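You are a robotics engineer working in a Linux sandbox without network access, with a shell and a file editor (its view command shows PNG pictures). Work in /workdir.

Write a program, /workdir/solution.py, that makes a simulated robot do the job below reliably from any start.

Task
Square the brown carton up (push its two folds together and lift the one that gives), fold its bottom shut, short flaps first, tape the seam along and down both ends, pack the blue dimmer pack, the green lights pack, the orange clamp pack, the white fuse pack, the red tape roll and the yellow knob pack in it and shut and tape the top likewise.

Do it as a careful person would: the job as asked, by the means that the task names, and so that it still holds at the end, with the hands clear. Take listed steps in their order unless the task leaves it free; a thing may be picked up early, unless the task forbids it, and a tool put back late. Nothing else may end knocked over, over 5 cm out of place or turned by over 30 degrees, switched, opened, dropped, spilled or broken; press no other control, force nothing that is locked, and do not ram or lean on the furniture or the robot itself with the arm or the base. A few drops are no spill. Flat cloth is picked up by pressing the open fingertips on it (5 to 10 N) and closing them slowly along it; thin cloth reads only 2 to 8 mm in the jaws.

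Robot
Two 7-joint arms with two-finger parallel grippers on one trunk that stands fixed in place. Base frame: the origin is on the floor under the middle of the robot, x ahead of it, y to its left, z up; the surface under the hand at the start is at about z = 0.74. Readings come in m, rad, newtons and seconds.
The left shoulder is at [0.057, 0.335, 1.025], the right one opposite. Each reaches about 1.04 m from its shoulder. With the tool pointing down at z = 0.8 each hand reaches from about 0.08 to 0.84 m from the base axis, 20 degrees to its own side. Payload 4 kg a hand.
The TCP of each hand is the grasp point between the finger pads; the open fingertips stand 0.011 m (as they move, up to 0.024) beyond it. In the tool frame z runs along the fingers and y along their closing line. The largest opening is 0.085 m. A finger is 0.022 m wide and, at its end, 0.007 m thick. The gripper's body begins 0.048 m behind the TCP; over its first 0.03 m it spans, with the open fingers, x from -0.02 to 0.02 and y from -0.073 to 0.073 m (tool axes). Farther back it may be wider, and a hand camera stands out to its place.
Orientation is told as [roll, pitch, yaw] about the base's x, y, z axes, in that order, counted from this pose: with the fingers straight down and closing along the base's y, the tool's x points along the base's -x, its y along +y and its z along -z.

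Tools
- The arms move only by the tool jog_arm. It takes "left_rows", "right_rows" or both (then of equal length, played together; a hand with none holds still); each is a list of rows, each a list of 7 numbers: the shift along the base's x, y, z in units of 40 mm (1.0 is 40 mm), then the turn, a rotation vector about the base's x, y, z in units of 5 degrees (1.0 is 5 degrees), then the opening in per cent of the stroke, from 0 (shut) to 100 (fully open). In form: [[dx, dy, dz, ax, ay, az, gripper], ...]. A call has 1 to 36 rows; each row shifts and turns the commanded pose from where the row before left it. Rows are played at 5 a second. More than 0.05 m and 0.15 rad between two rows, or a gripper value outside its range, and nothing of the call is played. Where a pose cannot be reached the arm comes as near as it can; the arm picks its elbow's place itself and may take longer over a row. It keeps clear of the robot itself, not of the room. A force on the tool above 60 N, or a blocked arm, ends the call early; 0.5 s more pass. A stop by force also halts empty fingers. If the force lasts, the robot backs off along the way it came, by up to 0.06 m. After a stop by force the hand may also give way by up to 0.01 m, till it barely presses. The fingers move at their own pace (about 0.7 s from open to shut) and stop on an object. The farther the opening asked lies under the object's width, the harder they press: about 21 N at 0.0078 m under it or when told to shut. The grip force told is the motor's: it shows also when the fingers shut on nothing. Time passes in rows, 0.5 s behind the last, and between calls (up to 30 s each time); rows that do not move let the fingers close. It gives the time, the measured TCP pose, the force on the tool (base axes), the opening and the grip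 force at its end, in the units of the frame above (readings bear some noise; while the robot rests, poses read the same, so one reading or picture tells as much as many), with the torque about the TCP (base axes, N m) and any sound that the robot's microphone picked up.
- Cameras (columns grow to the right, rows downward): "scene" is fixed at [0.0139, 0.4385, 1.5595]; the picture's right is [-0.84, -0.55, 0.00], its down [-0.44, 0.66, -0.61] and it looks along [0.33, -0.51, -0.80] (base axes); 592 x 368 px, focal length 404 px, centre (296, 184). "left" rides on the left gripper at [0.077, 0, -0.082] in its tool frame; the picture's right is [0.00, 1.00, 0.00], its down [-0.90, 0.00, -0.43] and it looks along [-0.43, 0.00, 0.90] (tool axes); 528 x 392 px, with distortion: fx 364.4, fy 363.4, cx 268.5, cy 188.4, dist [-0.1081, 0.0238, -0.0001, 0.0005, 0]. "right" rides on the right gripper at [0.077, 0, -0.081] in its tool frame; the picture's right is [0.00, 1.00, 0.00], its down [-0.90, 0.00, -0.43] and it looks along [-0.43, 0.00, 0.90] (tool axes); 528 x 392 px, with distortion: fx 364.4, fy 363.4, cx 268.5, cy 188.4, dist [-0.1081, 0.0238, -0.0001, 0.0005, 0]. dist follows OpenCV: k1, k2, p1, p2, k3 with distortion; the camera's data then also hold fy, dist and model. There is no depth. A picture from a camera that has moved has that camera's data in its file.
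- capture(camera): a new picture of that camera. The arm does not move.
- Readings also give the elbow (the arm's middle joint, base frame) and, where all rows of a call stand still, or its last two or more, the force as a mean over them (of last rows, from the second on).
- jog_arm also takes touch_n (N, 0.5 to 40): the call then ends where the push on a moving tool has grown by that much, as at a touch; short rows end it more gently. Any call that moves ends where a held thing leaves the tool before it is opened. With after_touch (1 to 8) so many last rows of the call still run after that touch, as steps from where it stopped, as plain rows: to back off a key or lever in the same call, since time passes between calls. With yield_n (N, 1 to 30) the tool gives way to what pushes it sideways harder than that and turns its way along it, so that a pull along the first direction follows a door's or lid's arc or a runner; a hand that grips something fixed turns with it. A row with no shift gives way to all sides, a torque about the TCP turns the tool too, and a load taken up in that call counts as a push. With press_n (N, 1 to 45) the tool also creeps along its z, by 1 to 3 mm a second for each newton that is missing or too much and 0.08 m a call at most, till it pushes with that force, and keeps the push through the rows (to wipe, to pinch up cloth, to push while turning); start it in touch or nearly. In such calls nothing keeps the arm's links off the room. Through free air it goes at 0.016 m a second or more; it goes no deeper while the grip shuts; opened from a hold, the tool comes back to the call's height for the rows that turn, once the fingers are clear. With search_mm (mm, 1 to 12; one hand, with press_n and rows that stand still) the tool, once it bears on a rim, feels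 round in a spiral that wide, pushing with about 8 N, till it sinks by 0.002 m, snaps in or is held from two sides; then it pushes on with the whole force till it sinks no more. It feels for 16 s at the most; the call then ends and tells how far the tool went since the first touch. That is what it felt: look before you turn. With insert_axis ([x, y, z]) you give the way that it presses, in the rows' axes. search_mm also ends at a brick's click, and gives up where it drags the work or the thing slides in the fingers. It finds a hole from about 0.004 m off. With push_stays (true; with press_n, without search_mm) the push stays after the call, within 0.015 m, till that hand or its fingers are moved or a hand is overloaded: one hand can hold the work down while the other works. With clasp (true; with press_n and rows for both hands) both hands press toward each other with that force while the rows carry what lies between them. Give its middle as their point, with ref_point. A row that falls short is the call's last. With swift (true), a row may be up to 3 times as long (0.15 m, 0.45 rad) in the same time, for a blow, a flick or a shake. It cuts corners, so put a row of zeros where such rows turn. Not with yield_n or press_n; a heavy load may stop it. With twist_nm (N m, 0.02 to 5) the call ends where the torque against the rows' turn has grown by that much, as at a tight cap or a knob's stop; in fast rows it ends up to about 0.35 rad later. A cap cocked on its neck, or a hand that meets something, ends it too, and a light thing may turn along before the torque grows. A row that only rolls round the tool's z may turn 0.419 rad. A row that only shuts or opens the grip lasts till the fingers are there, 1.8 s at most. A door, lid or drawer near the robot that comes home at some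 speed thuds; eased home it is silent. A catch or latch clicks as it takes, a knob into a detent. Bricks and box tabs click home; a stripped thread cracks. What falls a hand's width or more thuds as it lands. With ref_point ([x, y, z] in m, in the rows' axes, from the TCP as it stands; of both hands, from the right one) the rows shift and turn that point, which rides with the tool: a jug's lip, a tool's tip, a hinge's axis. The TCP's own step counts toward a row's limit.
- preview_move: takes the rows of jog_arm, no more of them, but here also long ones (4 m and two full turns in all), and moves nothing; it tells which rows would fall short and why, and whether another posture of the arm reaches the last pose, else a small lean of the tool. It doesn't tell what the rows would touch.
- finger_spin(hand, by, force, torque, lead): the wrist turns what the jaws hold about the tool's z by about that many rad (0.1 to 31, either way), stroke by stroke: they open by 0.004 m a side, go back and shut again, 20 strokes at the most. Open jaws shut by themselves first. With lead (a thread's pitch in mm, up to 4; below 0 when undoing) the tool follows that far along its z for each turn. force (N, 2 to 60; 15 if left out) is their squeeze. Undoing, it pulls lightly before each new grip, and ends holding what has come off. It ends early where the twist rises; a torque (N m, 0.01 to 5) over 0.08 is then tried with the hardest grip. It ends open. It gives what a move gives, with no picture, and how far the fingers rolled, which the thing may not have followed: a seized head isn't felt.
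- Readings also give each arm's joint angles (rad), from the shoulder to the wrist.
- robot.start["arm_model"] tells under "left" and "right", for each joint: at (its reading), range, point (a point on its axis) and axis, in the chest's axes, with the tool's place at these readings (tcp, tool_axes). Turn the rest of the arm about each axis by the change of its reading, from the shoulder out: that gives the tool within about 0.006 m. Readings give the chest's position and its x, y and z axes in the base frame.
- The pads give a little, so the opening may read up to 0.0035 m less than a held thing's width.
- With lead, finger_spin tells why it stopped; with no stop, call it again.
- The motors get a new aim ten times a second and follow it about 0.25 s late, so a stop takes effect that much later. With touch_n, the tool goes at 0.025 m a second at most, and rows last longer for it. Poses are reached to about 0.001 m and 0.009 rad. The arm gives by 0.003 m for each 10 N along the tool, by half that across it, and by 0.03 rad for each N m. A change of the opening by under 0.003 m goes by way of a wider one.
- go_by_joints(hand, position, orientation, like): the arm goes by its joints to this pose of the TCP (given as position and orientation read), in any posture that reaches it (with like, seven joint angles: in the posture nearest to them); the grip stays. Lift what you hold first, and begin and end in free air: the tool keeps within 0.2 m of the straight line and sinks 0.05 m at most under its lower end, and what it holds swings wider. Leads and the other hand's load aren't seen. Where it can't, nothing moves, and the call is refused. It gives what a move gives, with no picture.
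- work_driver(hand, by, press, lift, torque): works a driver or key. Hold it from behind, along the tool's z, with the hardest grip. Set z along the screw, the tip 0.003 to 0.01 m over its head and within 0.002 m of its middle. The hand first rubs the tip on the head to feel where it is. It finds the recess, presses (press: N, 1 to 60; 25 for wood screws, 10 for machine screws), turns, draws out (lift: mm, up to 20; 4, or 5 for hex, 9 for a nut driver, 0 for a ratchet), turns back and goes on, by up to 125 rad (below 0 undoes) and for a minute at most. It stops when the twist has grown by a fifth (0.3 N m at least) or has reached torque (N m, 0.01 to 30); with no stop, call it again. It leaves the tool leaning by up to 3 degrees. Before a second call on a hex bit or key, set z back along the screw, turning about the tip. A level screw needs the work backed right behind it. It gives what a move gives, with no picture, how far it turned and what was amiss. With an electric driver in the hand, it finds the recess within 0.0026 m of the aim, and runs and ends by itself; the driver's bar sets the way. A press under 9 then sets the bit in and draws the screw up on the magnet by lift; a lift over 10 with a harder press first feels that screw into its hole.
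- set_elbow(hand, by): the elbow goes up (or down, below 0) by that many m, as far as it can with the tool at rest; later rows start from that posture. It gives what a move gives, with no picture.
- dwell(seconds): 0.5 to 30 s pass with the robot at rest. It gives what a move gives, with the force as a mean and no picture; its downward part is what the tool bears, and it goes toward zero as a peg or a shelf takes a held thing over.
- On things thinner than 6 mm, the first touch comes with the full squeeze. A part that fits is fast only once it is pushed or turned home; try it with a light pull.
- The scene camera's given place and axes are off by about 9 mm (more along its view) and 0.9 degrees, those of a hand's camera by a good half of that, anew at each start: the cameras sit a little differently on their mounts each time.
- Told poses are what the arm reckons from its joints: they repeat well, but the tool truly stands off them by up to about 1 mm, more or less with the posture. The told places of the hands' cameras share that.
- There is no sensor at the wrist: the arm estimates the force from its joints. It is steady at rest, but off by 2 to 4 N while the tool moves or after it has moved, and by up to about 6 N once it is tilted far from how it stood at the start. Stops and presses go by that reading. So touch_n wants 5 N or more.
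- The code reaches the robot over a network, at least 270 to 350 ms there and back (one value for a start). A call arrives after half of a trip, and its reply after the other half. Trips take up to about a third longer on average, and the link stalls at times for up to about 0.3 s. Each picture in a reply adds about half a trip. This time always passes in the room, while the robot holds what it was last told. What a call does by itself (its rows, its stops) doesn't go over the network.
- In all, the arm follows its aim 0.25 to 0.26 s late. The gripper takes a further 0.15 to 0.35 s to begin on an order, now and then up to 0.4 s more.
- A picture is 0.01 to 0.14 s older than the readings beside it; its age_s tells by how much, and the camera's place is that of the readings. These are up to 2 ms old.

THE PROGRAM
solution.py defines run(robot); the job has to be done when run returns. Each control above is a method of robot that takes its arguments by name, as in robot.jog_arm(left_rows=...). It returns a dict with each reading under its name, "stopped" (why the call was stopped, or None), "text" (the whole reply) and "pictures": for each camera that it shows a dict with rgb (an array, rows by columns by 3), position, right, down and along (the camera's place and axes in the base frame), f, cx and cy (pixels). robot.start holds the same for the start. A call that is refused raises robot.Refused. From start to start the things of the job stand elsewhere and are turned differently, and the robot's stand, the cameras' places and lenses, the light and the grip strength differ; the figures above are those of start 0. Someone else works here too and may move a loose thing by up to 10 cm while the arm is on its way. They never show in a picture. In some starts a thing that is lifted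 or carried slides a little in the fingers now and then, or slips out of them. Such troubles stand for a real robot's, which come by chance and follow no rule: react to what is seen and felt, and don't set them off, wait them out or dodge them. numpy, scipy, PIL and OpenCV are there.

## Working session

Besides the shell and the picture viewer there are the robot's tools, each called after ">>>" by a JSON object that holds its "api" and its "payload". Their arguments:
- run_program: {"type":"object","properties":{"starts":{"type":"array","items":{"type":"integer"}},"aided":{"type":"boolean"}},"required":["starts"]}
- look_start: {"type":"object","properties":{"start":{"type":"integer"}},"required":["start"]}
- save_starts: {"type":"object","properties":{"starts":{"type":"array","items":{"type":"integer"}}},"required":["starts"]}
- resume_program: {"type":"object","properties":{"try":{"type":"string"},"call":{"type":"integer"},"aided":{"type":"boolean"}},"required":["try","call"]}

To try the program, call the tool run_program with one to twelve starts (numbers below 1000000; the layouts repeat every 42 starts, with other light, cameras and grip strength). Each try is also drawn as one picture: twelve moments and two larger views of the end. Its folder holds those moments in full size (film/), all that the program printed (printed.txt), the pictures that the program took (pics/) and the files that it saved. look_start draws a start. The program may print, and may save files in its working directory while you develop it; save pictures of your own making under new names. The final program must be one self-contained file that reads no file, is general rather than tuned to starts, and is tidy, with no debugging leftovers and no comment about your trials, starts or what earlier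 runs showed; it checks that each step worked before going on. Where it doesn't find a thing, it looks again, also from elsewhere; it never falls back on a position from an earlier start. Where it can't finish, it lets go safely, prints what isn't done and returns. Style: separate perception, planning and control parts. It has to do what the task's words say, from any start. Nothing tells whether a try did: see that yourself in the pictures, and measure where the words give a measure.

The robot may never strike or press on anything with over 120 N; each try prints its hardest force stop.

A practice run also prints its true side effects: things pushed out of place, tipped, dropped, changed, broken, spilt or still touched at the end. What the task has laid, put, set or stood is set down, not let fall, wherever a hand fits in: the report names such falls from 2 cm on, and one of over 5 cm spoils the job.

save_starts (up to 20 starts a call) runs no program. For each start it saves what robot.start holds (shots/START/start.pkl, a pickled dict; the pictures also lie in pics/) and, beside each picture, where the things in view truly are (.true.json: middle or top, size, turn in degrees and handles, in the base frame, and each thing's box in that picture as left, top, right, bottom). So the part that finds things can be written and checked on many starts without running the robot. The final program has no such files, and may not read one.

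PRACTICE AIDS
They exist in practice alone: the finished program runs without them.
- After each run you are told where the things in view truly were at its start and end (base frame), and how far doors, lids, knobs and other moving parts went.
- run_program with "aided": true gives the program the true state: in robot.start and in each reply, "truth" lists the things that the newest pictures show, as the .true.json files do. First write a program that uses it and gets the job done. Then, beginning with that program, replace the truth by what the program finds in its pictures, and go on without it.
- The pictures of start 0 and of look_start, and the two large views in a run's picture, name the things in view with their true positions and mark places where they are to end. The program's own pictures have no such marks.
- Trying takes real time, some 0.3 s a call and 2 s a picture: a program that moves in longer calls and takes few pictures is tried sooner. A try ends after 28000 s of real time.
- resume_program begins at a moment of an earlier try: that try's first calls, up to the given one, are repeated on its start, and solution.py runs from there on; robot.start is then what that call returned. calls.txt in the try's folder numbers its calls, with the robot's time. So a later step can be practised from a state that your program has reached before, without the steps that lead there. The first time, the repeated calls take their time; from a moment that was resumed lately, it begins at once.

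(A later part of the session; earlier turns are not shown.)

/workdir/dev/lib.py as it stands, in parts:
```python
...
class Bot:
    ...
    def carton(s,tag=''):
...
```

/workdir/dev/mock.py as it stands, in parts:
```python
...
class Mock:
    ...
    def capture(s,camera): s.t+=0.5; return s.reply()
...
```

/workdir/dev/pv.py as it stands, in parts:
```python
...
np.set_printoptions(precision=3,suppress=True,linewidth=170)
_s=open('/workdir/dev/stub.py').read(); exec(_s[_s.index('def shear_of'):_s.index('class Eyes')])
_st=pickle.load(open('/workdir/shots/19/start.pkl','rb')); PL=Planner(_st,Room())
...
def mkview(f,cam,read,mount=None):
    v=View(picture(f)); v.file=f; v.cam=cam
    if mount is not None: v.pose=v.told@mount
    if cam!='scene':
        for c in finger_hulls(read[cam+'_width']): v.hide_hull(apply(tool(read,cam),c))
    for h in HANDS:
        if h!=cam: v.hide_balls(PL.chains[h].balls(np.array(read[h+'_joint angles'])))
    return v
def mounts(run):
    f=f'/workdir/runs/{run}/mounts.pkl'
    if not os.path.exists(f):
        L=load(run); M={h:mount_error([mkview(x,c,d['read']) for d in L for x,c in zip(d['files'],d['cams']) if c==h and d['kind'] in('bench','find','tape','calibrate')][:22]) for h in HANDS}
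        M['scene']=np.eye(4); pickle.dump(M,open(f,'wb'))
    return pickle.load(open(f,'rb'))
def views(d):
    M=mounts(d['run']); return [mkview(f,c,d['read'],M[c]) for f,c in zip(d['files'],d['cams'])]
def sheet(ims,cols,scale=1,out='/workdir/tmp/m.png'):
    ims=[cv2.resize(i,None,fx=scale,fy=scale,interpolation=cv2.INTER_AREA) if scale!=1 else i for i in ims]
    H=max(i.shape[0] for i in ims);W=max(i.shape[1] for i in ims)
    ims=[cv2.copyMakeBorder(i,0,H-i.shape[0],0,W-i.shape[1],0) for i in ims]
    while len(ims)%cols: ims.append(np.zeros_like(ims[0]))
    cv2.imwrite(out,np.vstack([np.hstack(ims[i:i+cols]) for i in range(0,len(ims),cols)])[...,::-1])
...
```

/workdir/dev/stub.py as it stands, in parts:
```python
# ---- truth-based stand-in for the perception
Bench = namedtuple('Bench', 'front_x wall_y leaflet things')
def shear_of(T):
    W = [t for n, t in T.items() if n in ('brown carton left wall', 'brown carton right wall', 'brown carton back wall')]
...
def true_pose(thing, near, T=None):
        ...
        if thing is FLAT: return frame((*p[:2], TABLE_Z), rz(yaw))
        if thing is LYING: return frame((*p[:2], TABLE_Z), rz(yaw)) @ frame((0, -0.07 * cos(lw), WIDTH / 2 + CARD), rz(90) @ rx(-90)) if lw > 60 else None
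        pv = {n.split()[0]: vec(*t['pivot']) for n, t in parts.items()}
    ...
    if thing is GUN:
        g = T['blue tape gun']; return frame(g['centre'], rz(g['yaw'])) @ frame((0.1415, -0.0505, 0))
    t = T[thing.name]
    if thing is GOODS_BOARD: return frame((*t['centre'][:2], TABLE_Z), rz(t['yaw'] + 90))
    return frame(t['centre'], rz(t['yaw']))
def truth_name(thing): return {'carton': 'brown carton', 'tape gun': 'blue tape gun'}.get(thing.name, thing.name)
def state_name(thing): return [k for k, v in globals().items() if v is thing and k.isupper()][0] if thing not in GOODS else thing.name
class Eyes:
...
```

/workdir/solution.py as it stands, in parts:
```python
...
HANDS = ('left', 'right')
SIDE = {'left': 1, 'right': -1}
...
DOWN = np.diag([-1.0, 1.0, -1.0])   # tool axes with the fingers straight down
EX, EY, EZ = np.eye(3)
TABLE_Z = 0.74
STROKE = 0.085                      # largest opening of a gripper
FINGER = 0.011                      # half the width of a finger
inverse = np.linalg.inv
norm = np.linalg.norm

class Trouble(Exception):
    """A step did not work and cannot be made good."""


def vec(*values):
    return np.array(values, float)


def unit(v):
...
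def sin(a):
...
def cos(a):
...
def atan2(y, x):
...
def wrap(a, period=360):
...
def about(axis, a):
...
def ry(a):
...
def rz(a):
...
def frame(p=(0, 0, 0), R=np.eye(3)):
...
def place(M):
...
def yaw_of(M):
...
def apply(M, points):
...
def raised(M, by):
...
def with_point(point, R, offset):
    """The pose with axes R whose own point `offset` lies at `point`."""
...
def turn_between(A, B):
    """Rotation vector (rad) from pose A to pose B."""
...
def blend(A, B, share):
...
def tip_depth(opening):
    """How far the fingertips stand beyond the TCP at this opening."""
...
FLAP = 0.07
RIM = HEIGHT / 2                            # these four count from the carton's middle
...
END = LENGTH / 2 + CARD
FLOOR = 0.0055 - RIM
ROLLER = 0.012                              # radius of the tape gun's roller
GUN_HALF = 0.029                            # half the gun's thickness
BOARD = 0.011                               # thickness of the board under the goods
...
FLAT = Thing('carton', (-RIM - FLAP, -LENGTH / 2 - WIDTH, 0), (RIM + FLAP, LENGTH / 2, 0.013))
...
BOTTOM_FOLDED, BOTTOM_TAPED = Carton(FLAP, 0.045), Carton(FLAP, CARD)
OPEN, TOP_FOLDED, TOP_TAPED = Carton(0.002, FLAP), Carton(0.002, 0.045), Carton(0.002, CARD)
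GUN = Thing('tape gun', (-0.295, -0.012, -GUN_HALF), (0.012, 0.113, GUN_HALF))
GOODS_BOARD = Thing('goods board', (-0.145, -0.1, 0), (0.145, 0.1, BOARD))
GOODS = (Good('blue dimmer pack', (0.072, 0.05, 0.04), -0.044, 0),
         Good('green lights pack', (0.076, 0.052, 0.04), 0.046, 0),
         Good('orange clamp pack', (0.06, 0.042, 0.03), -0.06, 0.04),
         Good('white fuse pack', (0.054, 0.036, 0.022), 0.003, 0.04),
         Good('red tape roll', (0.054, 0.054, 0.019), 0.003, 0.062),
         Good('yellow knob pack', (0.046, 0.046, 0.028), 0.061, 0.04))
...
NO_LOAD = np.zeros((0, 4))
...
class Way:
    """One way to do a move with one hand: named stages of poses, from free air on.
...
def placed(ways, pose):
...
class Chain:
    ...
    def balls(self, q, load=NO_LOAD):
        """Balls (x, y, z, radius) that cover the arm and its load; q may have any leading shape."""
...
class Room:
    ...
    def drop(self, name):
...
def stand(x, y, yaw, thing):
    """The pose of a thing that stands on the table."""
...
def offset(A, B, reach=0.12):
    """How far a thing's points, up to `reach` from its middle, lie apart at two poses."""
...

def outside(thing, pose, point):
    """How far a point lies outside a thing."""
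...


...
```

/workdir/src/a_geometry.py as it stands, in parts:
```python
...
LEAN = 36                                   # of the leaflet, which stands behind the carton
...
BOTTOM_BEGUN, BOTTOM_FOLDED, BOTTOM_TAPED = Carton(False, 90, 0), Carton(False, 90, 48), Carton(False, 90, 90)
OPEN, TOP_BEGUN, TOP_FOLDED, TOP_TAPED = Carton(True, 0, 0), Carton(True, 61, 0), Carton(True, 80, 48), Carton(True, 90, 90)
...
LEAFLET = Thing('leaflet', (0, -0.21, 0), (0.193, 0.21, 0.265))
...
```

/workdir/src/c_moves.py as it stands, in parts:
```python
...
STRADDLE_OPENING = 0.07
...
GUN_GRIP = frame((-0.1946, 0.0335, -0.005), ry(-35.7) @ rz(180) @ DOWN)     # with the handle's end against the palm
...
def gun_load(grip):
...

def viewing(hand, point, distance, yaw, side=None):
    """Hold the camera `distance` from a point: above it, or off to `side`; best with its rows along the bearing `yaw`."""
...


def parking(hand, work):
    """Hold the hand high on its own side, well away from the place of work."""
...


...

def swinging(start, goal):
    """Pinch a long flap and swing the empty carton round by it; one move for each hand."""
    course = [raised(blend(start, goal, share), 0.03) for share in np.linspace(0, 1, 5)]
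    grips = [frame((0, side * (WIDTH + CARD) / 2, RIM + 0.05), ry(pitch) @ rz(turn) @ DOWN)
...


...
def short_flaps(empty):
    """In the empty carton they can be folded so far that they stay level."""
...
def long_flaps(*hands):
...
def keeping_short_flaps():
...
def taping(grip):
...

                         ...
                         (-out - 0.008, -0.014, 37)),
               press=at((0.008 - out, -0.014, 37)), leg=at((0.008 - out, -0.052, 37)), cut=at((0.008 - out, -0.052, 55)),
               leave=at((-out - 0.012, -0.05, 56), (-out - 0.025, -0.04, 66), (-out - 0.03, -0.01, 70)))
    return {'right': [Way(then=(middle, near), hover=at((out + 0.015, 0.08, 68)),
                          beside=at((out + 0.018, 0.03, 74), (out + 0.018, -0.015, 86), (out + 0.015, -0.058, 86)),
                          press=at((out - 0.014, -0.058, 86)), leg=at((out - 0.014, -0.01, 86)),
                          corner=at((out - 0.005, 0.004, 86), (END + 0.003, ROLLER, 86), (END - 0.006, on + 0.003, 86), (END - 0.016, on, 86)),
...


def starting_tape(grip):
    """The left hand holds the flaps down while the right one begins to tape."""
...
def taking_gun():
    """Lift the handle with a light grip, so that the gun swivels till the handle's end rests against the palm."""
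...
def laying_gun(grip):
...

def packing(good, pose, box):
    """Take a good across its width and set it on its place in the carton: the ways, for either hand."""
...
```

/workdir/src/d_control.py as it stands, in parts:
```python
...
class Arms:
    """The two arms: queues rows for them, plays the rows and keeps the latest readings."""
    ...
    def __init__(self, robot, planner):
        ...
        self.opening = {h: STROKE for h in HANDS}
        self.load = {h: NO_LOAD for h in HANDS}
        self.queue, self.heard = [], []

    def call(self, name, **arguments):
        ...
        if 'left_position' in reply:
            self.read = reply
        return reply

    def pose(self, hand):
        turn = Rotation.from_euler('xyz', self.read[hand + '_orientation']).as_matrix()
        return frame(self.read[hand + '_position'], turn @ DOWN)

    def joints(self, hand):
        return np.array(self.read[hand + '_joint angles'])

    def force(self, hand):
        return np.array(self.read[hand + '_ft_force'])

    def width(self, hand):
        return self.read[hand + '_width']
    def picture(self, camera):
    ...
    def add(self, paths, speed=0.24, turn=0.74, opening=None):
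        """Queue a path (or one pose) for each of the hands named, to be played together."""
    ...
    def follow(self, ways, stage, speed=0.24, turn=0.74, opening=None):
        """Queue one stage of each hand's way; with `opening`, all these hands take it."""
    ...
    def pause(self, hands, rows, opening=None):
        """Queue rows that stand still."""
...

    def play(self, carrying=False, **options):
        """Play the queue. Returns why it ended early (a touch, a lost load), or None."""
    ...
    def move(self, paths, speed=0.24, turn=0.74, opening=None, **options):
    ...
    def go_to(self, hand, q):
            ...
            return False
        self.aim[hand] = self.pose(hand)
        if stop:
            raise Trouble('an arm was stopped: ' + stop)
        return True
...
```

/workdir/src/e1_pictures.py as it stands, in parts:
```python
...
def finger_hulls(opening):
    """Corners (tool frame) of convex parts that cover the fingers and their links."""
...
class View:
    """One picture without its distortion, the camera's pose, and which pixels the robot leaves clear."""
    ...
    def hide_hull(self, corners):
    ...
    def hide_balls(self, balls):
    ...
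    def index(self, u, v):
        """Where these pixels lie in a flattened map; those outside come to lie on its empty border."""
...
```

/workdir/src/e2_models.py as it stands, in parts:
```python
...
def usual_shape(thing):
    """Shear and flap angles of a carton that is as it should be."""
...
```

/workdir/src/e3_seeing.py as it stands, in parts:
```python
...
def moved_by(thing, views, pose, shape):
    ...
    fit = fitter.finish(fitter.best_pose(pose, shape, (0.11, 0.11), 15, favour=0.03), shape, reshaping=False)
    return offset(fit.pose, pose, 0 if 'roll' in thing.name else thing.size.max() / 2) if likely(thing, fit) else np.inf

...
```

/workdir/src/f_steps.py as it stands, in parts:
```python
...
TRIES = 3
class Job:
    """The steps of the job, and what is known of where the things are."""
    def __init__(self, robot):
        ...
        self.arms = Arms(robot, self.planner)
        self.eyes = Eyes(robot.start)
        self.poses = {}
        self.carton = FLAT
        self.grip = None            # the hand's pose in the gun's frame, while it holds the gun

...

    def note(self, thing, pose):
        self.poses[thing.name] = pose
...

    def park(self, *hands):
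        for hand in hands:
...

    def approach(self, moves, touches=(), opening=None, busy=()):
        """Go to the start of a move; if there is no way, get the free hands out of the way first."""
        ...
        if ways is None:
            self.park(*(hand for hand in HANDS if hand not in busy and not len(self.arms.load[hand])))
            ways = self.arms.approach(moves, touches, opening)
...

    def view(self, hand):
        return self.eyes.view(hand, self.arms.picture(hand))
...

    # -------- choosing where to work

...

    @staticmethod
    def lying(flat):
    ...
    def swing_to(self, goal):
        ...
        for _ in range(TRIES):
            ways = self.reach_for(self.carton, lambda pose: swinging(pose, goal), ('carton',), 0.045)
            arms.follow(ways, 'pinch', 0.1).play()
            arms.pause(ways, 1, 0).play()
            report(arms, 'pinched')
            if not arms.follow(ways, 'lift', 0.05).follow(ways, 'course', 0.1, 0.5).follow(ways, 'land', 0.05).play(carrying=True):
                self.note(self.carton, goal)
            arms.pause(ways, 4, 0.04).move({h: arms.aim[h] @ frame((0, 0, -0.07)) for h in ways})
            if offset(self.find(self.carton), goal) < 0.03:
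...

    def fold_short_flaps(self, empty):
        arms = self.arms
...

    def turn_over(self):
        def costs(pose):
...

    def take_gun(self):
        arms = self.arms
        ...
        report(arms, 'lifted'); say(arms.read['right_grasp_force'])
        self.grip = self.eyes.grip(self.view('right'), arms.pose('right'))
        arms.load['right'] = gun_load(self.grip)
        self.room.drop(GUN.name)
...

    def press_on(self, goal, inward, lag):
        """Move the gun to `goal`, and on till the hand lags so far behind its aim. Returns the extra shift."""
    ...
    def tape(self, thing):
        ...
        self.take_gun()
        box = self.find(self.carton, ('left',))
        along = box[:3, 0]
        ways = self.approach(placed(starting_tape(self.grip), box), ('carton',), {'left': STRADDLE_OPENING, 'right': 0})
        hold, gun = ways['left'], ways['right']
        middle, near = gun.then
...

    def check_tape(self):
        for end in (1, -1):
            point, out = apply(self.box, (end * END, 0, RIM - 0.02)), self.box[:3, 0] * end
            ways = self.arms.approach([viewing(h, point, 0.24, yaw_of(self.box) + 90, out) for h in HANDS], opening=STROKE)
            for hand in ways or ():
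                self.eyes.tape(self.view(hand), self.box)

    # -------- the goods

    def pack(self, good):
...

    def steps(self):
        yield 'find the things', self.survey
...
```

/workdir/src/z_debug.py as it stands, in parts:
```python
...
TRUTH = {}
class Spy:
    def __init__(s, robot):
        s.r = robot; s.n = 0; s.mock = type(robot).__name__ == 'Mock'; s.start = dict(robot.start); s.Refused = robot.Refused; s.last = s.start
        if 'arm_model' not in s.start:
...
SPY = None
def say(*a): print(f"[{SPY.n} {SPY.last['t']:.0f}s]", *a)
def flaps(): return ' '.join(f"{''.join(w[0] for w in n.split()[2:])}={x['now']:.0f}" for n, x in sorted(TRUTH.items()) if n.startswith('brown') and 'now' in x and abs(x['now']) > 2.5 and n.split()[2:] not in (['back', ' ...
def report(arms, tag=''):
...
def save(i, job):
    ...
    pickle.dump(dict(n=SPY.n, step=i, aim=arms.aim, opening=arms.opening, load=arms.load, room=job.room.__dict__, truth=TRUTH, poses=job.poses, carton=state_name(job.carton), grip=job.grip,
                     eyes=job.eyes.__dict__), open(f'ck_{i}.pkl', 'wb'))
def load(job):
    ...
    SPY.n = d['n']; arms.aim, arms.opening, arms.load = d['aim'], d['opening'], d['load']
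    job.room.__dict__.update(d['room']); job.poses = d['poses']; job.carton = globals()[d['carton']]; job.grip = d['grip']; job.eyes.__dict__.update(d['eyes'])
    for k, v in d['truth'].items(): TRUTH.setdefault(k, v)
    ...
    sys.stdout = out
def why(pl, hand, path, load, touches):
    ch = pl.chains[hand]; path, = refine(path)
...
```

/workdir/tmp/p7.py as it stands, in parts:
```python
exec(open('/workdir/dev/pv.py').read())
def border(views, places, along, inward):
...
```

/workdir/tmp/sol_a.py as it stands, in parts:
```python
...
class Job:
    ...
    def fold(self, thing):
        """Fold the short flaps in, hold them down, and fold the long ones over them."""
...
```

```bash
cd /workdir; cat > tmp/ed1.py <<'E'
import sys; sys.path.insert(0,'/workdir/tmp'); from sub import sub
s=open('/workdir/src/c_moves.py').read()
i=s.index('def viewing('); j=s.index('def parking(')
sub('M',s[i:j],'''def sighting(point, distance, R):
    """The hand's pose at which a point lies `distance` from its camera, amid what the fingers leave clear of the picture."""
    return with_point(point, R @ DOWN, (0.077 - distance * sin(16), 0, distance * cos(16) - 0.082))


def surveying(point, yaw, pitch):
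    return [Way(abs(more) / 40, view=sighting(point, distance, rz(yaw) @ ry(pitch + more)))
            for distance, more in ((0.43, 0), (0.41, 12), (0.45, -12))]


def viewing(hand, point, distance, yaw, side=None):
    """Look at a point from above, or from `side`; best with the picture's rows along the bearing `yaw`."""
    tilts = (0, 15, 30) if side is None else (50, 35)
    side = unit(vec(0.06 - point[0], 0.335 * SIDE[hand] - point[1], 0)) if side is None else side
    return {hand: [Way(cost + abs(tilt - tilts[0]) / 60,
                       view=sighting(point, distance + more, about(np.cross(EZ, side), tilt) @ rz(yaw + turn) @ ry(10)))
                   for turn, cost, more in ((-90, 0, 0), (90, 0, 0), (0, 0.3, 0.03), (180, 0.3, 0.03)) for tilt in tilts]}


''')
sub('M','''def swinging(start, goal):
    """Pinch a long flap and swing the empty carton round by it; one move for each hand."""
    course = [raised(blend(start, goal, share), 0.03) for share in np.linspace(0, 1, 5)]''','''def swinging(start, goal, lift):
    """Pinch a long flap and swing the empty carton round by it; one move for each hand."""
    course = [raised(blend(start, goal, share), lift) for share in np.linspace(0, 1, 5)]''')
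sub('M','leg=at((0.008 - out, -0.052, 37)), cut=at((0.008 - out, -0.052, 55))','leg=at((0.008 - out, -0.046, 37)), cut=at((0.008 - out, -0.046, 55))')
sub('M','(-out - 0.012, -0.05, 56), (-out - 0.025, -0.04, 66)','(-out - 0.012, -0.044, 56), (-out - 0.025, -0.036, 66)')
sub('M','(out + 0.015, -0.058, 86))','(out + 0.015, -0.048, 86))')
sub('M','press=at((out - 0.014, -0.058, 86))','press=at((out - 0.014, -0.048, 86))')
s=open('/workdir/src/c_moves.py').read()
i=s.index('def packing(')
sub('M',s[i:],'''def good_grip(good):
    """The hand on a good, across its width; it leans so that it keeps clear of the carton's end."""
    _, width, height = good.size
    pitch = np.interp(abs(good.along), (0.02, 0.021, 0.045, 0.062), (-12, 12, 12, 20))
    grip = with_point((0, 0, height / 2 - min(0.022, height - 0.006)), ry(pitch) @ rz(180) @ DOWN,
                      (FINGER * np.sign(pitch), 0, tip_depth(width)))
    grip[0, 3] = 0.012 * sin(pitch)
    return grip


def packing(good, pose, box):
    """Take a good and set it on its place in the carton: the ways, for either hand."""
    length, width, height = good.size
    grip, high, ways = good_grip(good), place(box)[2] + RIM + FLAP + 0.06, []
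    for facing in (0 if good.along < 0 else 180,) if abs(good.along) > 0.02 else (0, 180):
        put = box @ frame((good.along, 0, FLOOR + good.base + height / 2 + 0.001), rz(facing)) @ grip
        over = raised(put, high - place(put)[2])
        for turn in range(0, 360, 180 if length != width else 90):
            pick = pose @ frame(R=rz(turn)) @ grip
            up = blend(pick, over, 0.15)
            up[2, 3] = high
            ways.append(Way(hover=raised(pick, 0.1), above=raised(pick, 0.03), grip=pick, lift=raised(pick, 0.07),
                            course=[up, over], near=raised(put, 0.02), put=put, clear=over))
    return ways
''')
sub('A','''class Trouble(Exception):
    """A step did not work and cannot be made good."""
''','''class Trouble(Exception):
    """A step did not work."""


class Lost(Trouble):
    """A hand does not hold what it should."""
''')
# control
sub('C','''        self.load = {h: NO_LOAD for h in HANDS}
''','''        self.load = {h: NO_LOAD for h in HANDS}
        self.holding = {}                                   # for each hand that holds something: its width
''')
sub('C','''            self.read = reply
        return reply
''','''            self.read = reply
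        return reply

    def check_hold(self):
        for hand, width in list(self.holding.items()):
            if abs(self.width(hand) - width) > 0.007:
                self.queue, self.aim = [], {h: self.pose(h) for h in HANDS}
                self.let_go(hand)
                raise Lost(f'the {hand} hand has lost its hold')

    def let_go(self, hand):
        self.holding.pop(hand, None)
        self.load[hand] = NO_LOAD
''')
s=open('/workdir/src/d_control.py').read()
i=s.index('    def play('); j=s.index('    @staticmethod')
sub('C',s[i:j],'''    def play(self, **options):
        """Play the queue. Returns whether it ended early at a touch."""
        queue, self.queue = self.queue, []
        while queue:
            part, queue = queue[:self.ROWS_A_CALL], queue[self.ROWS_A_CALL:]
            hands = [h for h in HANDS if any(h in poses for _, poses, _ in part)]
            rows = {h + '_rows': [self.row(before[h], poses.get(h, before[h]), opening[h])
                                  for before, poses, opening in part] for h in hands}
            stop = self.call('jog_arm', **rows, **options)['stopped']
            self.check_hold()
            if not stop:
                continue
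            goal, row = dict(self.aim), re.search(r'row (\\d+)', stop)
            self.aim = {h: self.pose(h) for h in HANDS}
            if 'touch_n' in options and 'touch' in stop:
                return True
            if 'left the tool' not in stop or not row:
                raise Trouble('an arm was stopped: ' + stop)
            left_over = part[int(row.group(1)) - 1:] + queue        # a pushing hand came free: go on
            before, poses, opening = left_over[0]
            self.add({**before, **poses}, opening=opening)
            queue, self.queue = self.queue + left_over[1:], []
            self.aim, self.opening = goal, dict(left_over[-1][2])
        return False

''')
sub('C','''        self.aim[hand] = self.pose(hand)
        if stop:''','''        self.aim[hand] = self.pose(hand)
        self.check_hold()
        if stop:''')
sub('C','''    def approach(self, moves''','''    def grasp(self, hand, width, opening=0):
        """Shut the fingers on something that is `width` wide."""
        self.pause([hand], 1, opening).play()
        self.holding[hand] = width
        self.check_hold()

    def release(self, hand, opening):
        self.play()
        self.let_go(hand)
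        self.pause([hand], 1, opening).play()

    def approach(self, moves''')
# steps
s=open('/workdir/src/f_steps.py').read()
def part(a,b): return s[s.index(a):s.index(b)]
sub('S','''        self.eyes = Eyes(robot.start)
        self.poses = {}
        self.carton = FLAT
''','''        self.mounts = dict.fromkeys((*HANDS, 'scene'), np.eye(4))       # how each camera sits off its told place
        self.poses = {}
        self.carton, self.shape = FLAT, usual_shape(FLAT)
''')
sub('S',part('    def note(','    def park('),'''    def note(self, thing, pose, shape=None):
        self.poses[thing.name] = pose
        self.room.put(thing.name, pose @ frame(thing.middle), thing.size)
        if thing.name == 'carton':
            self.carton, self.shape = thing, usual_shape(thing) if shape is None else shape

    def free_hands(self):
        return [hand for hand in HANDS if hand not in self.arms.holding]

''')
sub('S','''self.park(*(hand for hand in HANDS if hand not in busy and not len(self.arms.load[hand])))''','''self.park(*(hand for hand in self.free_hands() if hand not in busy))''')
sub('S',part('    def view(','    # -------- choosing where'),'''    def view(self, camera):
        arms = self.arms
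        view = View(arms.picture(camera), self.mounts[camera])
        for hand in HANDS:
            if hand == camera:
                for corners in finger_hulls(arms.width(hand)):
                    view.hide_hull(apply(arms.pose(hand), corners))
            else:
                view.hide_balls(self.planner.chains[hand].balls(arms.joints(hand), arms.load[hand]))
        return view

    def find(self, thing, hands=HANDS, turn=25):
        """Look where the thing should be; what is not as expected has to be borne out by a look from elsewhere."""
        near, views = self.poses[thing.name], []
        for attempt in range(TRIES + 2):
            point = vec(*apply(near, thing.middle)[:2], apply(near, thing.corners).max(0)[2])
            distance = 0.18 + 0.7 * thing.size.max() + 0.03 * attempt
            yaw = yaw_of(near) + 90 * (thing is FLAT) + 40 * attempt
            hand, = self.approach([viewing(h, point, distance, yaw) for h in hands if h in self.free_hands()], opening=STROKE)
            views = views[-1:] + [self.view(hand)]
            fit = locate(thing, views, near, (0.115 + 0.03 * attempt,) * 2, min(90, turn + 15 * attempt))
            if fit:
                self.note(thing, fit.pose, fit.shape)
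                if fit.seen > 0.7 and distance_of(thing, fit.pose, near) < 0.02:
                    return fit.pose
                near = fit.pose
        raise Trouble(f'the {thing.name} is not to be seen as it should be')

    def reach_for(self, thing, moves, touches, opening, hands=HANDS):
        """Go to the start of the move that `moves` lays out for the thing's pose, and see that it is still there."""
        tolerance = 0.006
        for _ in range(TRIES + 1):
            pose = self.poses[thing.name]
            ways = self.approach(moves(pose), touches, opening)
            views = [self.view(hand) for hand in ways if hand in self.free_hands()]
            moved = moved_by(thing, views, pose, self.shape if thing.name == 'carton' else ())
            if moved <= tolerance:
                return ways
            if distance_of(thing, self.find(thing, hands), pose) < 0.004:
                tolerance = moved + 0.006       # it only seemed so from close by
        raise Trouble(f'the {thing.name} does not stay in its place')

    def survey(self):
        """Look over the table from many sides, which also tells how the hands' cameras sit; note what stands on it."""
        views = {hand: [] for hand in HANDS}

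        def look(**sights):
            moves = {hand: surveying((x, y, TABLE_Z), yaw, pitch) for hand, (x, y, yaw, pitch) in sights.items()}
            both = self.arms.approach(moves, opening=STROKE)
            for hand in HANDS:
                if both or self.arms.approach({hand: moves[hand]}, opening=STROKE):
                    views[hand].append(self.view(hand))

        def find_table(*more):
            seen = [*views['left'], *views['right'], *more]
            front = table_front(seen)
            end = front and table_end(seen, front)
            if end:
                self.room.front_x, self.room.wall_y = front, end + 0.02
            return bool(end)

        for ahead in (0.0, 0.12, 0.24):
            look(left=(0.4 + ahead, 0.06, 0, 0), right=(0.4 + ahead, -0.37, 0, 0))
            look(left=(0.32 + ahead, 0.06, 180, 10), right=(0.38 + ahead, -0.7, -90, -18))
            if find_table(self.view('scene')):
                break
        else:
            raise Trouble("the table's corner is not to be seen")
        for yaw, pitch in ((90, 0), (180, 10), (-90, 0), (0, -20)):
            x, y = self.room.front_x + 0.2, self.room.wall_y
            look(left=(x, y + 0.83, yaw, pitch), right=(x, y + 0.36, -yaw, pitch))
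        for hand in HANDS:
            self.mounts[hand] = mount_error(views[hand])
            for view in views[hand]:
                view.pose = view.told @ self.mounts[hand]
        find_table()
        self.find_things(views['left'][-5:], views['right'][-5:])

    def find_things(self, left, right):
        """Search the views of each side for what stands there; what they don't show gets a look of its own."""
        def search(thing, views, near, reach, turn):
            fit = locate(thing, views, near, reach, turn)
            self.note(thing, fit.pose if fit else near)
            return fit.pose if fit else self.find(thing, turn=turn)

        x, y = self.room.front_x, self.room.wall_y
        self.room.put('clutter', frame((x + 0.45, y + 1.2, TABLE_Z)), (0.34, 0.44, 0.18))
        leaflet = search(LEAFLET, left + right, stand(x + 0.36, y + 0.53, 0, LEAFLET), (0.1, 0.15), 20)
        self.room.put(LEAFLET.name, leaflet @ frame((0.137, 0, 0.1), ry(LEAN)), (0.12, 0.46, 0.36))
        search(FLAT, left + right, stand(x + 0.18, y + 0.62, 0, FLAT), (0.12, 0.2), 40)
        search(GUN, right, stand(x + 0.35, y + 0.2, 0, GUN), (0.15, 0.17), 45)
        board = search(GOODS_BOARD, left, stand(x + 0.18, y + 0.87, 45, GOODS_BOARD), (0.13, 0.17), 90)
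        for good in GOODS:
            search(good, left, stand(*place(board)[:2], 0, good, TABLE_Z + BOARD), (0.17, 0.17), 90)

''')
sub('S','''            ways = self.reach_for(self.carton, lambda pose: swinging(pose, goal), ('carton',), 0.045)''','''            lift = 0.002 if self.carton.shut else 0.03
            ways = self.reach_for(self.carton, lambda pose: swinging(pose, goal, lift), ('carton',), 0.045)''')
sub('S','''            if not arms.follow(ways, 'lift', 0.05).follow(ways, 'course', 0.1, 0.5).follow(ways, 'land', 0.05).play(carrying=True):
                self.note(self.carton, goal)
''','''            arms.follow(ways, 'lift', 0.05).follow(ways, 'course', 0.1, 0.5).follow(ways, 'land', 0.05).play()
            self.note(self.carton, goal)
''')
sub('S',part('    def fold_short_flaps(','    def turn_over('),'''    def fold(self, state, push):
        """Push flaps in, again if need be, till the carton is seen in the state wanted."""
        for _ in range(TRIES):
            push()
            self.note(state, self.box)
            self.park('right')
            self.find(state, ('left',))
            if (self.shape - usual_shape(state))[1:].min() > -22:
                return
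        raise Trouble('its flaps do not stay folded')

    def push_flaps(self, move, speed, rows):
        """Both hands push at once, so that the light carton stays where it is."""
        ways = self.reach_for(self.carton, lambda pose: placed(move, pose), ('carton',), 0)
        self.arms.follow(ways, 'beside').follow(ways, 'fold', speed).pause(HANDS, rows).play()
        report(self.arms, 'pushed')
        self.arms.follow(ways, 'back', 0.12).play()

    def push_long_top_flaps(self):
        """The left hand keeps the short flaps down till the first long one lies on them."""
        arms = self.arms
        keep = self.reach_for(self.carton, lambda pose: placed(keeping_short_flaps(), pose), ('carton',), STROKE, ('left',))
        arms.follow(keep, 'press', 0.08).play()
        report(arms, 'kept')
        right = self.approach(placed(long_flaps('right'), self.box), ('carton',), 0, busy=keep)
        arms.follow(right, 'beside').follow(right, 'fold', 0.07).follow(keep, 'hover', 0.15).play()
        left = self.approach(placed(long_flaps('left'), self.box), ('carton',), 0, busy=right)
        arms.follow(left, 'beside').follow(left, 'fold', 0.07).pause(left, 10).play()
        report(arms, 'long')
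        arms.follow({**left, **right}, 'back', 0.12).play()

    def fold_bottom(self):
        self.fold(BOTTOM_BEGUN, lambda: self.push_flaps(short_flaps(empty=True), 0.07, 20))
        self.fold(BOTTOM_FOLDED, lambda: self.push_flaps(long_flaps(*HANDS), 0.06, 10))

    def fold_top(self):
        self.fold(TOP_BEGUN, lambda: self.push_flaps(short_flaps(empty=False), 0.07, 20))
        self.fold(TOP_FOLDED, self.push_long_top_flaps)

''')
sub('S',part('    def take_gun(','    def press_on('),'''    def see_gun_grip(self):
        grip = in_hand(GUN, self.view('right'), self.arms.pose('right'), GUN_GRIP)
        if grip is None:
            raise Trouble('the tape gun does not sit right in the hand')
        self.grip, self.arms.load['right'] = grip, gun_load(grip)

    def take_gun(self):
        arms = self.arms
        self.find(GUN, ('right',))
        ways = self.reach_for(GUN, lambda pose: placed(taking_gun(), pose), ('tape gun', 'table'), 0.055, ('right',))
        arms.follow(ways, 'above').follow(ways, 'grip', 0.05).play()
        arms.grasp('right', HANDLE, HANDLE - 0.0035)
        report(arms, 'gripped')
        arms.follow(ways, 'swivel', 0.05).play()
        arms.grasp('right', HANDLE)
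        arms.follow(ways, 'lift', 0.1).play()
        report(arms, 'lifted'); say(arms.read['right_grasp_force'])
        self.room.drop(GUN.name)
        self.see_gun_grip()

    def lay_gun(self):
        arms = self.arms
        self.see_gun_grip()
        ways = self.approach(placed(laying_gun(self.grip), self.poses[GUN.name]), ('table',))
        arms.follow(ways, 'above', 0.12).follow(ways, 'lower', 0.04)
        arms.release('right', 0.055)
        arms.follow(ways, 'clear').play()
        self.note(GUN, self.poses[GUN.name])

''')
sub('S','''        box = self.find(self.carton, ('left',))
        along = box[:3, 0]
        ways = self.approach(placed(starting_tape(self.grip), box), ('carton',), {'left': STRADDLE_OPENING, 'right': 0})
''','''        ways = self.reach_for(self.carton, lambda pose: placed(starting_tape(self.grip), pose), ('carton',),
                              {'left': STRADDLE_OPENING, 'right': 0})
        box, along = self.box, self.box[:3, 0]
''')
sub('S','''        self.eyes.grip(self.view('right'), arms.pose('right'))
''','''        in_hand(GUN, self.view('right'), arms.pose('right'), GUN_GRIP)
''',0)
sub('S',part('    def check_tape(','    # -------- the goods'),'''    def check_tape(self):
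        for end in (1, -1):
            point, out = apply(self.box, (end * END, 0, RIM - 0.02)), self.box[:3, 0] * end
            ways = self.arms.approach([viewing(h, point, 0.24, yaw_of(self.box) + 90, out) for h in HANDS], opening=STROKE)
            for hand in ways or ():
                view = self.view(hand)
                say('tape', end, seam_taped(view, self.box), leg_length(view, self.box, end))

''')
sub('S',part("        arms.pause(ways, 1, 0).play()\n        report(arms, 'gripped ' + good.name)",'    def steps('),'''        arms.grasp(hand, width)
        report(arms, 'gripped ' + good.name)
        arms.follow(ways, 'lift', 0.15).follow(ways, 'course').play()
        grip = in_hand(good, self.view(hand), arms.pose(hand), good_grip(good))
        slip = np.eye(4) if grip is None else inverse(good_grip(good)) @ grip
        arms.add({hand: ways[hand]['near'] @ slip}, 0.12).move({hand: ways[hand]['put'] @ slip}, 0.04)
        report(arms, 'put')
        arms.release(hand, width + 0.01)
        arms.follow(ways, 'clear', 0.15).play()
        self.room.drop(good.name)
        packed(self, good, hand)

''')
sub('A','GUN_HALF = 0.029 ',"HANDLE = 0.022                              # thickness of its handle\nGUN_HALF = 0.029 ")
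sub('A','''def outside(''','''def distance_of(thing, A, B):
    """The same for a thing's ends; a roll's turn does not count."""
    return offset(A, B, 0 if 'roll' in thing.name else thing.size.max() / 2)


def outside(''')
sub('src/e3_seeing.py',"offset(fit.pose, pose, 0 if 'roll' in thing.name else thing.size.max() / 2) if","distance_of(thing, fit.pose, pose) if")
sub('dev/pv.py',"v=View(picture(f));","v=View(picture(f),np.eye(4));")
E
python3 tmp/ed1.py && cp dev/stub.py old/stub.py && python3 - <<'E'
s=open('/workdir/dev/stub.py').read()
s=s[:s.index('class Eyes')].replace("Bench = namedtuple('Bench', 'front_x wall_y leaflet things')\n","")
s=s.replace("    t = T[thing.name]\n","    if thing is LEAFLET: L = T['carton leaflet']; return frame((*L['centre'][:2], TABLE_Z), rz(L['yaw'] + 90)) @ frame((-0.097, 0, 0))\n    t = T[thing.name]\n").replace("'tape gun': 'blue tape gun'}","'tape gun': 'blue tape gun', 'leaflet': 'carton leaflet'}")
s+='''class Eyes: pass
def error(thing, pose, T):
    per = 90 if thing.name.startswith('yellow') else 360 if thing in (FLAT, GUN) else 180
    R = pose[:3, :3] @ T[:3, :3].T
    return np.r_[(place(pose) - place(T)) * 1000, 0 if 'red' in thing.name else wrap(atan2(R[1, 0], R[0, 0]), per)].round(1)
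def log_look(kind, views, **k):
    with open('looks.pkl', 'ab') as f: pickle.dump(dict(kind=kind, views=[v.tag for v in views], reads=[v.read for v in views], n=SPY.n, truth=dict(TRUTH), fresh=True, read=views[-1].read, **k), f)
def truth_for(thing, near, views):
    name = truth_name(thing)
    at = max([t['at'] for n, t in TRUTH.items() if n.startswith(name) and (n.endswith('flap') or name != 'brown carton')], default=-1)
    return true_pose(thing, near) if at >= views[0].tag[0] else None
_locate, _moved_by, _in_hand, _mount_error, _front, _end = locate, moved_by, in_hand, mount_error, table_front, table_end
LAST_FIT = []
_likely = likely
def likely(thing, fit): LAST_FIT[:] = [fit]; return _likely(thing, fit)
def locate(thing, views, near, reach, turn):
    if SPY.mock:
        if thing.name in SPY.known: return Fit(near, usual_shape(thing), 1, 1, 1)
        SPY.known.add(thing.name)
        return Fit(true_pose(thing, None) if truth_name(thing) in TRUTH else near, usual_shape(thing), 1, 1, 1)
    t = time.time(); out = _locate(thing, views, near, reach, turn); fit = LAST_FIT[0]; T = truth_for(thing, fit.pose, views)
    log_look('find', views, thing=state_name(thing), near=near, reach=reach, turn=turn, fit=tuple(fit))
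    say('find' if out else 'NOT FOUND', state_name(thing)[:13], views[-1].tag[1][0], place(fit.pose)[:2].round(3), '%.0f' % yaw_of(fit.pose), 'off %.0f' % (1000 * distance_of(thing, fit.pose, near)),
        'e%.2f c%.2f s%.2f' % fit[2:], *([fit.shape.round().astype(int)] if len(fit.shape) else []), *(() if T is None else ('err', error(thing, fit.pose, T))),
        flaps() if thing.name == 'carton' and TRUTH and os.environ.get('FLAPS') else '')
    return out
def moved_by(thing, views, pose, shape):
    if SPY.mock: return 0
    out = _moved_by(thing, views, pose, shape); fit = LAST_FIT[0]; T = truth_for(thing, pose, views)
    log_look('is_at', views, thing=state_name(thing), near=pose, shape=shape, fit=tuple(fit))
    if out > 0.004 or fit.edges < 0.2 or T is not None and norm(error(thing, pose, T)) > 4: say('moved', state_name(thing)[:13], '%.0f' % (1000 * out), 'e%.2f c%.2f s%.2f' % fit[2:], *(() if T is None else ('true', error(thing, pose, T))))
    return out
def in_hand(thing, view, tool, grip):
    if SPY.mock: return grip
    out = _in_hand(thing, view, tool, grip); log_look('grip', [view], thing=state_name(thing), tool=tool, grip=grip); true = ''
    if thing is GUN and 'blue tape gun' in TRUTH:
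        G = tool @ inverse(GUN_GRIP); g = TRUTH['blue tape gun']; c = apply(inverse(G), g['centre']); h = apply(inverse(G), g['handles'][0])
        a = atan2(h[2] - c[2], c[0] - h[0]); m = (c + h) / 2; T = inverse(frame([m[0], 0, m[2]], ry(a)) @ frame([0.1885, 0, 0])) @ GUN_GRIP
        true = 'true %s %.1f' % (((place(T) - place(grip)) * 1000).round(), np.degrees(turn_between(grip, T)[1]))
    elif thing.name in TRUTH: true = 'true %s tilt %s' % ((-1000 * apply(grip @ inverse(tool), TRUTH[thing.name]['centre'])).round(), TRUTH[thing.name]['tilt'])
    say('in hand', 'NONE' if out is None else '%s %.1f' % (((place(out) - place(grip)) * 1000).round(), np.degrees(turn_between(grip, out)[1])), true)
    return out
def mount_error(views):
    if SPY.mock: return np.eye(4)
    log_look('calibrate', views); M = _mount_error(views); say('mount', len(views), (place(M) * 1000).round(1), np.degrees(turn_between(np.eye(4), M)).round(2)); return M
def bench_shift():
    c = (TRUTH['carton leaflet']['centre'][:2] - vec(0.66, -0.195)) if 'carton leaflet' in TRUTH else vec(*TRUTH['goods board']['centre'][:2]) - (0.39, 0.14)
    return np.round(c / 0.05) * 0.05
def table_front(views): return 0.198 + bench_shift()[0] if SPY.mock else _front(views)
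def table_end(views, front):
    if SPY.mock: return -0.744 + bench_shift()[1]
    log_look('bench', views); out = _end(views, front); say('table', round(front, 3), out and round(out, 3)); return out
_seam, _leg = seam_taped, leg_length
def seam_taped(view, box): return 1 if SPY.mock else (log_look('tape', [view], near=box), round(_seam(view, box), 2))[1]
def leg_length(view, box, end): return 0.05 if SPY.mock else round(_leg(view, box, end), 3)
def packed(job, good, hand):
    if SPY.mock: return
    log_look('packed', [job.view(hand)], thing=good.name, near=job.box); t = TRUTH.get(good.name)
    if t: say('packed', good.name, (apply(inverse(job.box), t['centre']) * 1000).round(0), '%.0f' % wrap(t['yaw'] - yaw_of(job.box), 180), t['tilt'])
_view = Job.view
class Blank: told = np.eye(4)
def _spy_view(self, camera):
    view = (SPY.capture(camera=camera), Blank())[1] if SPY.mock else _view(self, camera)
    view.tag, view.read = (SPY.n, camera), {a: b for a, b in SPY.last.items() if a not in ('pictures', 'truth', 'text')}
    return view
Job.view = _spy_view
'''
open('/workdir/dev/stub.py','w').write(s)
import sys; sys.path.insert(0,'/workdir/tmp'); from sub import sub
sub('Z',"s.n = 0; s.mock","s.n = 0; s.known = set(); s.mock")
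sub('Z',"eyes=job.eyes.__dict__)","mounts=job.mounts, shape=job.shape, holding=arms.holding)")
sub('Z',"job.eyes.__dict__.update(d['eyes'])","job.mounts, job.shape, arms.holding = d['mounts'], d['shape'], d['holding']")
sub('Z',"def why(pl","_check = Arms.check_hold\nArms.check_hold = lambda self: None if SPY.mock else _check(self)\ndef why(pl")
sub('dev/pv.py',"    M=mounts(d['run']); return [mkview(f,c,d['read'],M[c]) for f,c in zip(d['files'],d['cams'])]","    M=mounts(d['run']); return [mkview(f,c,r,M[c]) for f,c,r in zip(d['files'],d['cams'],d.get('reads') or [d['read']]*9)]")
sub('dev/pv.py',"        L=load(run); M={h:","        L=load(run); M={d['cams'][0]:mount_error([mkview(*a) for a in zip(d['files'],d['cams'],d['reads'])]) for d in L if d['kind']=='calibrate'} or {h:")
E
cat > mk.sh <<'E'
#!/bin/bash
# builds the development solution
cd /workdir; cat src/[a-d]_*.py src/e[0-9]_*.py src/f_steps.py dev/stub.py src/z_debug.py > solution.py; python3 -m py_compile solution.py
E
./mk.sh; ls resume.txt last.txt 2>&1; time ./dry.sh 19 | tail -40
```

```text
ls: cannot access 'resume.txt': No such file or directory
ls: cannot access 'last.txt': No such file or directory
===== 19
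[0 0s] STEP 0 find the things call 0
[19 31s] STEP 1 square the carton up call 19
[21 34s]   spot lay_ready 0.0s [ 0.37  -0.125] 0 0.0 [0. 0.]
[31 67s] STEP 2 stand it bottom up call 31
[31 67s]   spot station 5.8s [ 0.378 -0.144] 60 0.0 [2.2 0.  0.  0.  0.  0. ]
[31 67s]   spot stand_up 3.4s [ 0.338 -0.144] 85 0.0 [0.6 0.2]
[51 108s] STEP 3 fold its bottom shut call 51
[70 164s] STEP 4 tape its bottom call 70
[80 181s]   plan main tape 1.1s cost 100.0 []
[81 186s]   plan main tape 1.1s cost 100.0 []
[81 186s] FAILED (Trouble('the arms find no way to do it'), ['<lambda>', 'tape', 'reach_for', 'approach'])
real	0m27.256s
user	0m26.847s
sys	0m0.250s
```

```bash
cd /workdir; ls; wc -l src/*.py dev/*.py; cat mk.sh dry.sh dryall.sh
```

```text
__pycache__
ck
dev
dry.sh
dryall.sh
mk.sh
old
pics
runs
shots
show.sh
solution.py
src
start0
tmp
   225 src/a_geometry.py
   376 src/b_planning.py
   279 src/c_moves.py
   178 src/d_control.py
   147 src/e1_pictures.py
   242 src/e2_models.py
    83 src/e3_seeing.py
   464 src/f_steps.py
    96 src/z_debug.py
     3 dev/base.py
    24 dev/cam.py
    14 dev/data.py
    19 dev/e1.py
    40 dev/e2.py
    49 dev/e3.py
    43 dev/e4.py
    21 dev/e5.py
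    12 dev/gun.py
   106 dev/kin.py
    16 dev/layouts.py
    97 dev/lib.py
    13 dev/log.py
     6 dev/looks.py
    42 dev/mock.py
     9 dev/off.py
    44 dev/off2.py
    12 dev/pics.py
    47 dev/pv.py
   110 dev/stub.py
    43 dev/x0.py
    13 dev/x1.py
    24 dev/x10.py
    43 dev/x11.py
    43 dev/x12.py
    45 dev/x13.py
    30 dev/x14.py
    31 dev/x15.py
    21 dev/x2.py
    19 dev/x3.py
    29 dev/x4.py
    42 dev/x5.py
    22 dev/x6.py
    11 dev/x7.py
    38 dev/x8.py
    35 dev/x9.py
  3306 total
#!/bin/bash
# builds the development solution
cd /workdir; cat src/[a-d]_*.py src/e[0-9]_*.py src/f_steps.py dev/stub.py src/z_debug.py > solution.py; python3 -m py_compile solution.py
#!/bin/bash
cd /workdir/tmp/w; OMP_NUM_THREADS=1 OPENBLAS_NUM_THREADS=1 python3 -u ../../dev/mock.py "$@" | cut -c1-${W:-200} | grep -v "\] lag\|\] push\|\] 0$\|\] \[\]"
#!/bin/bash
cd /workdir; cp solution.py tmp/sol_mock.py; mkdir -p tmp/dry; L=${@:-$(seq 0 41)}
for n in $L; do echo $n; done | SOL=/workdir/tmp/sol_mock.py nice xargs -P 2 -I{} sh -c './dry.sh {} > tmp/dry/{}.txt 2>&1'
```

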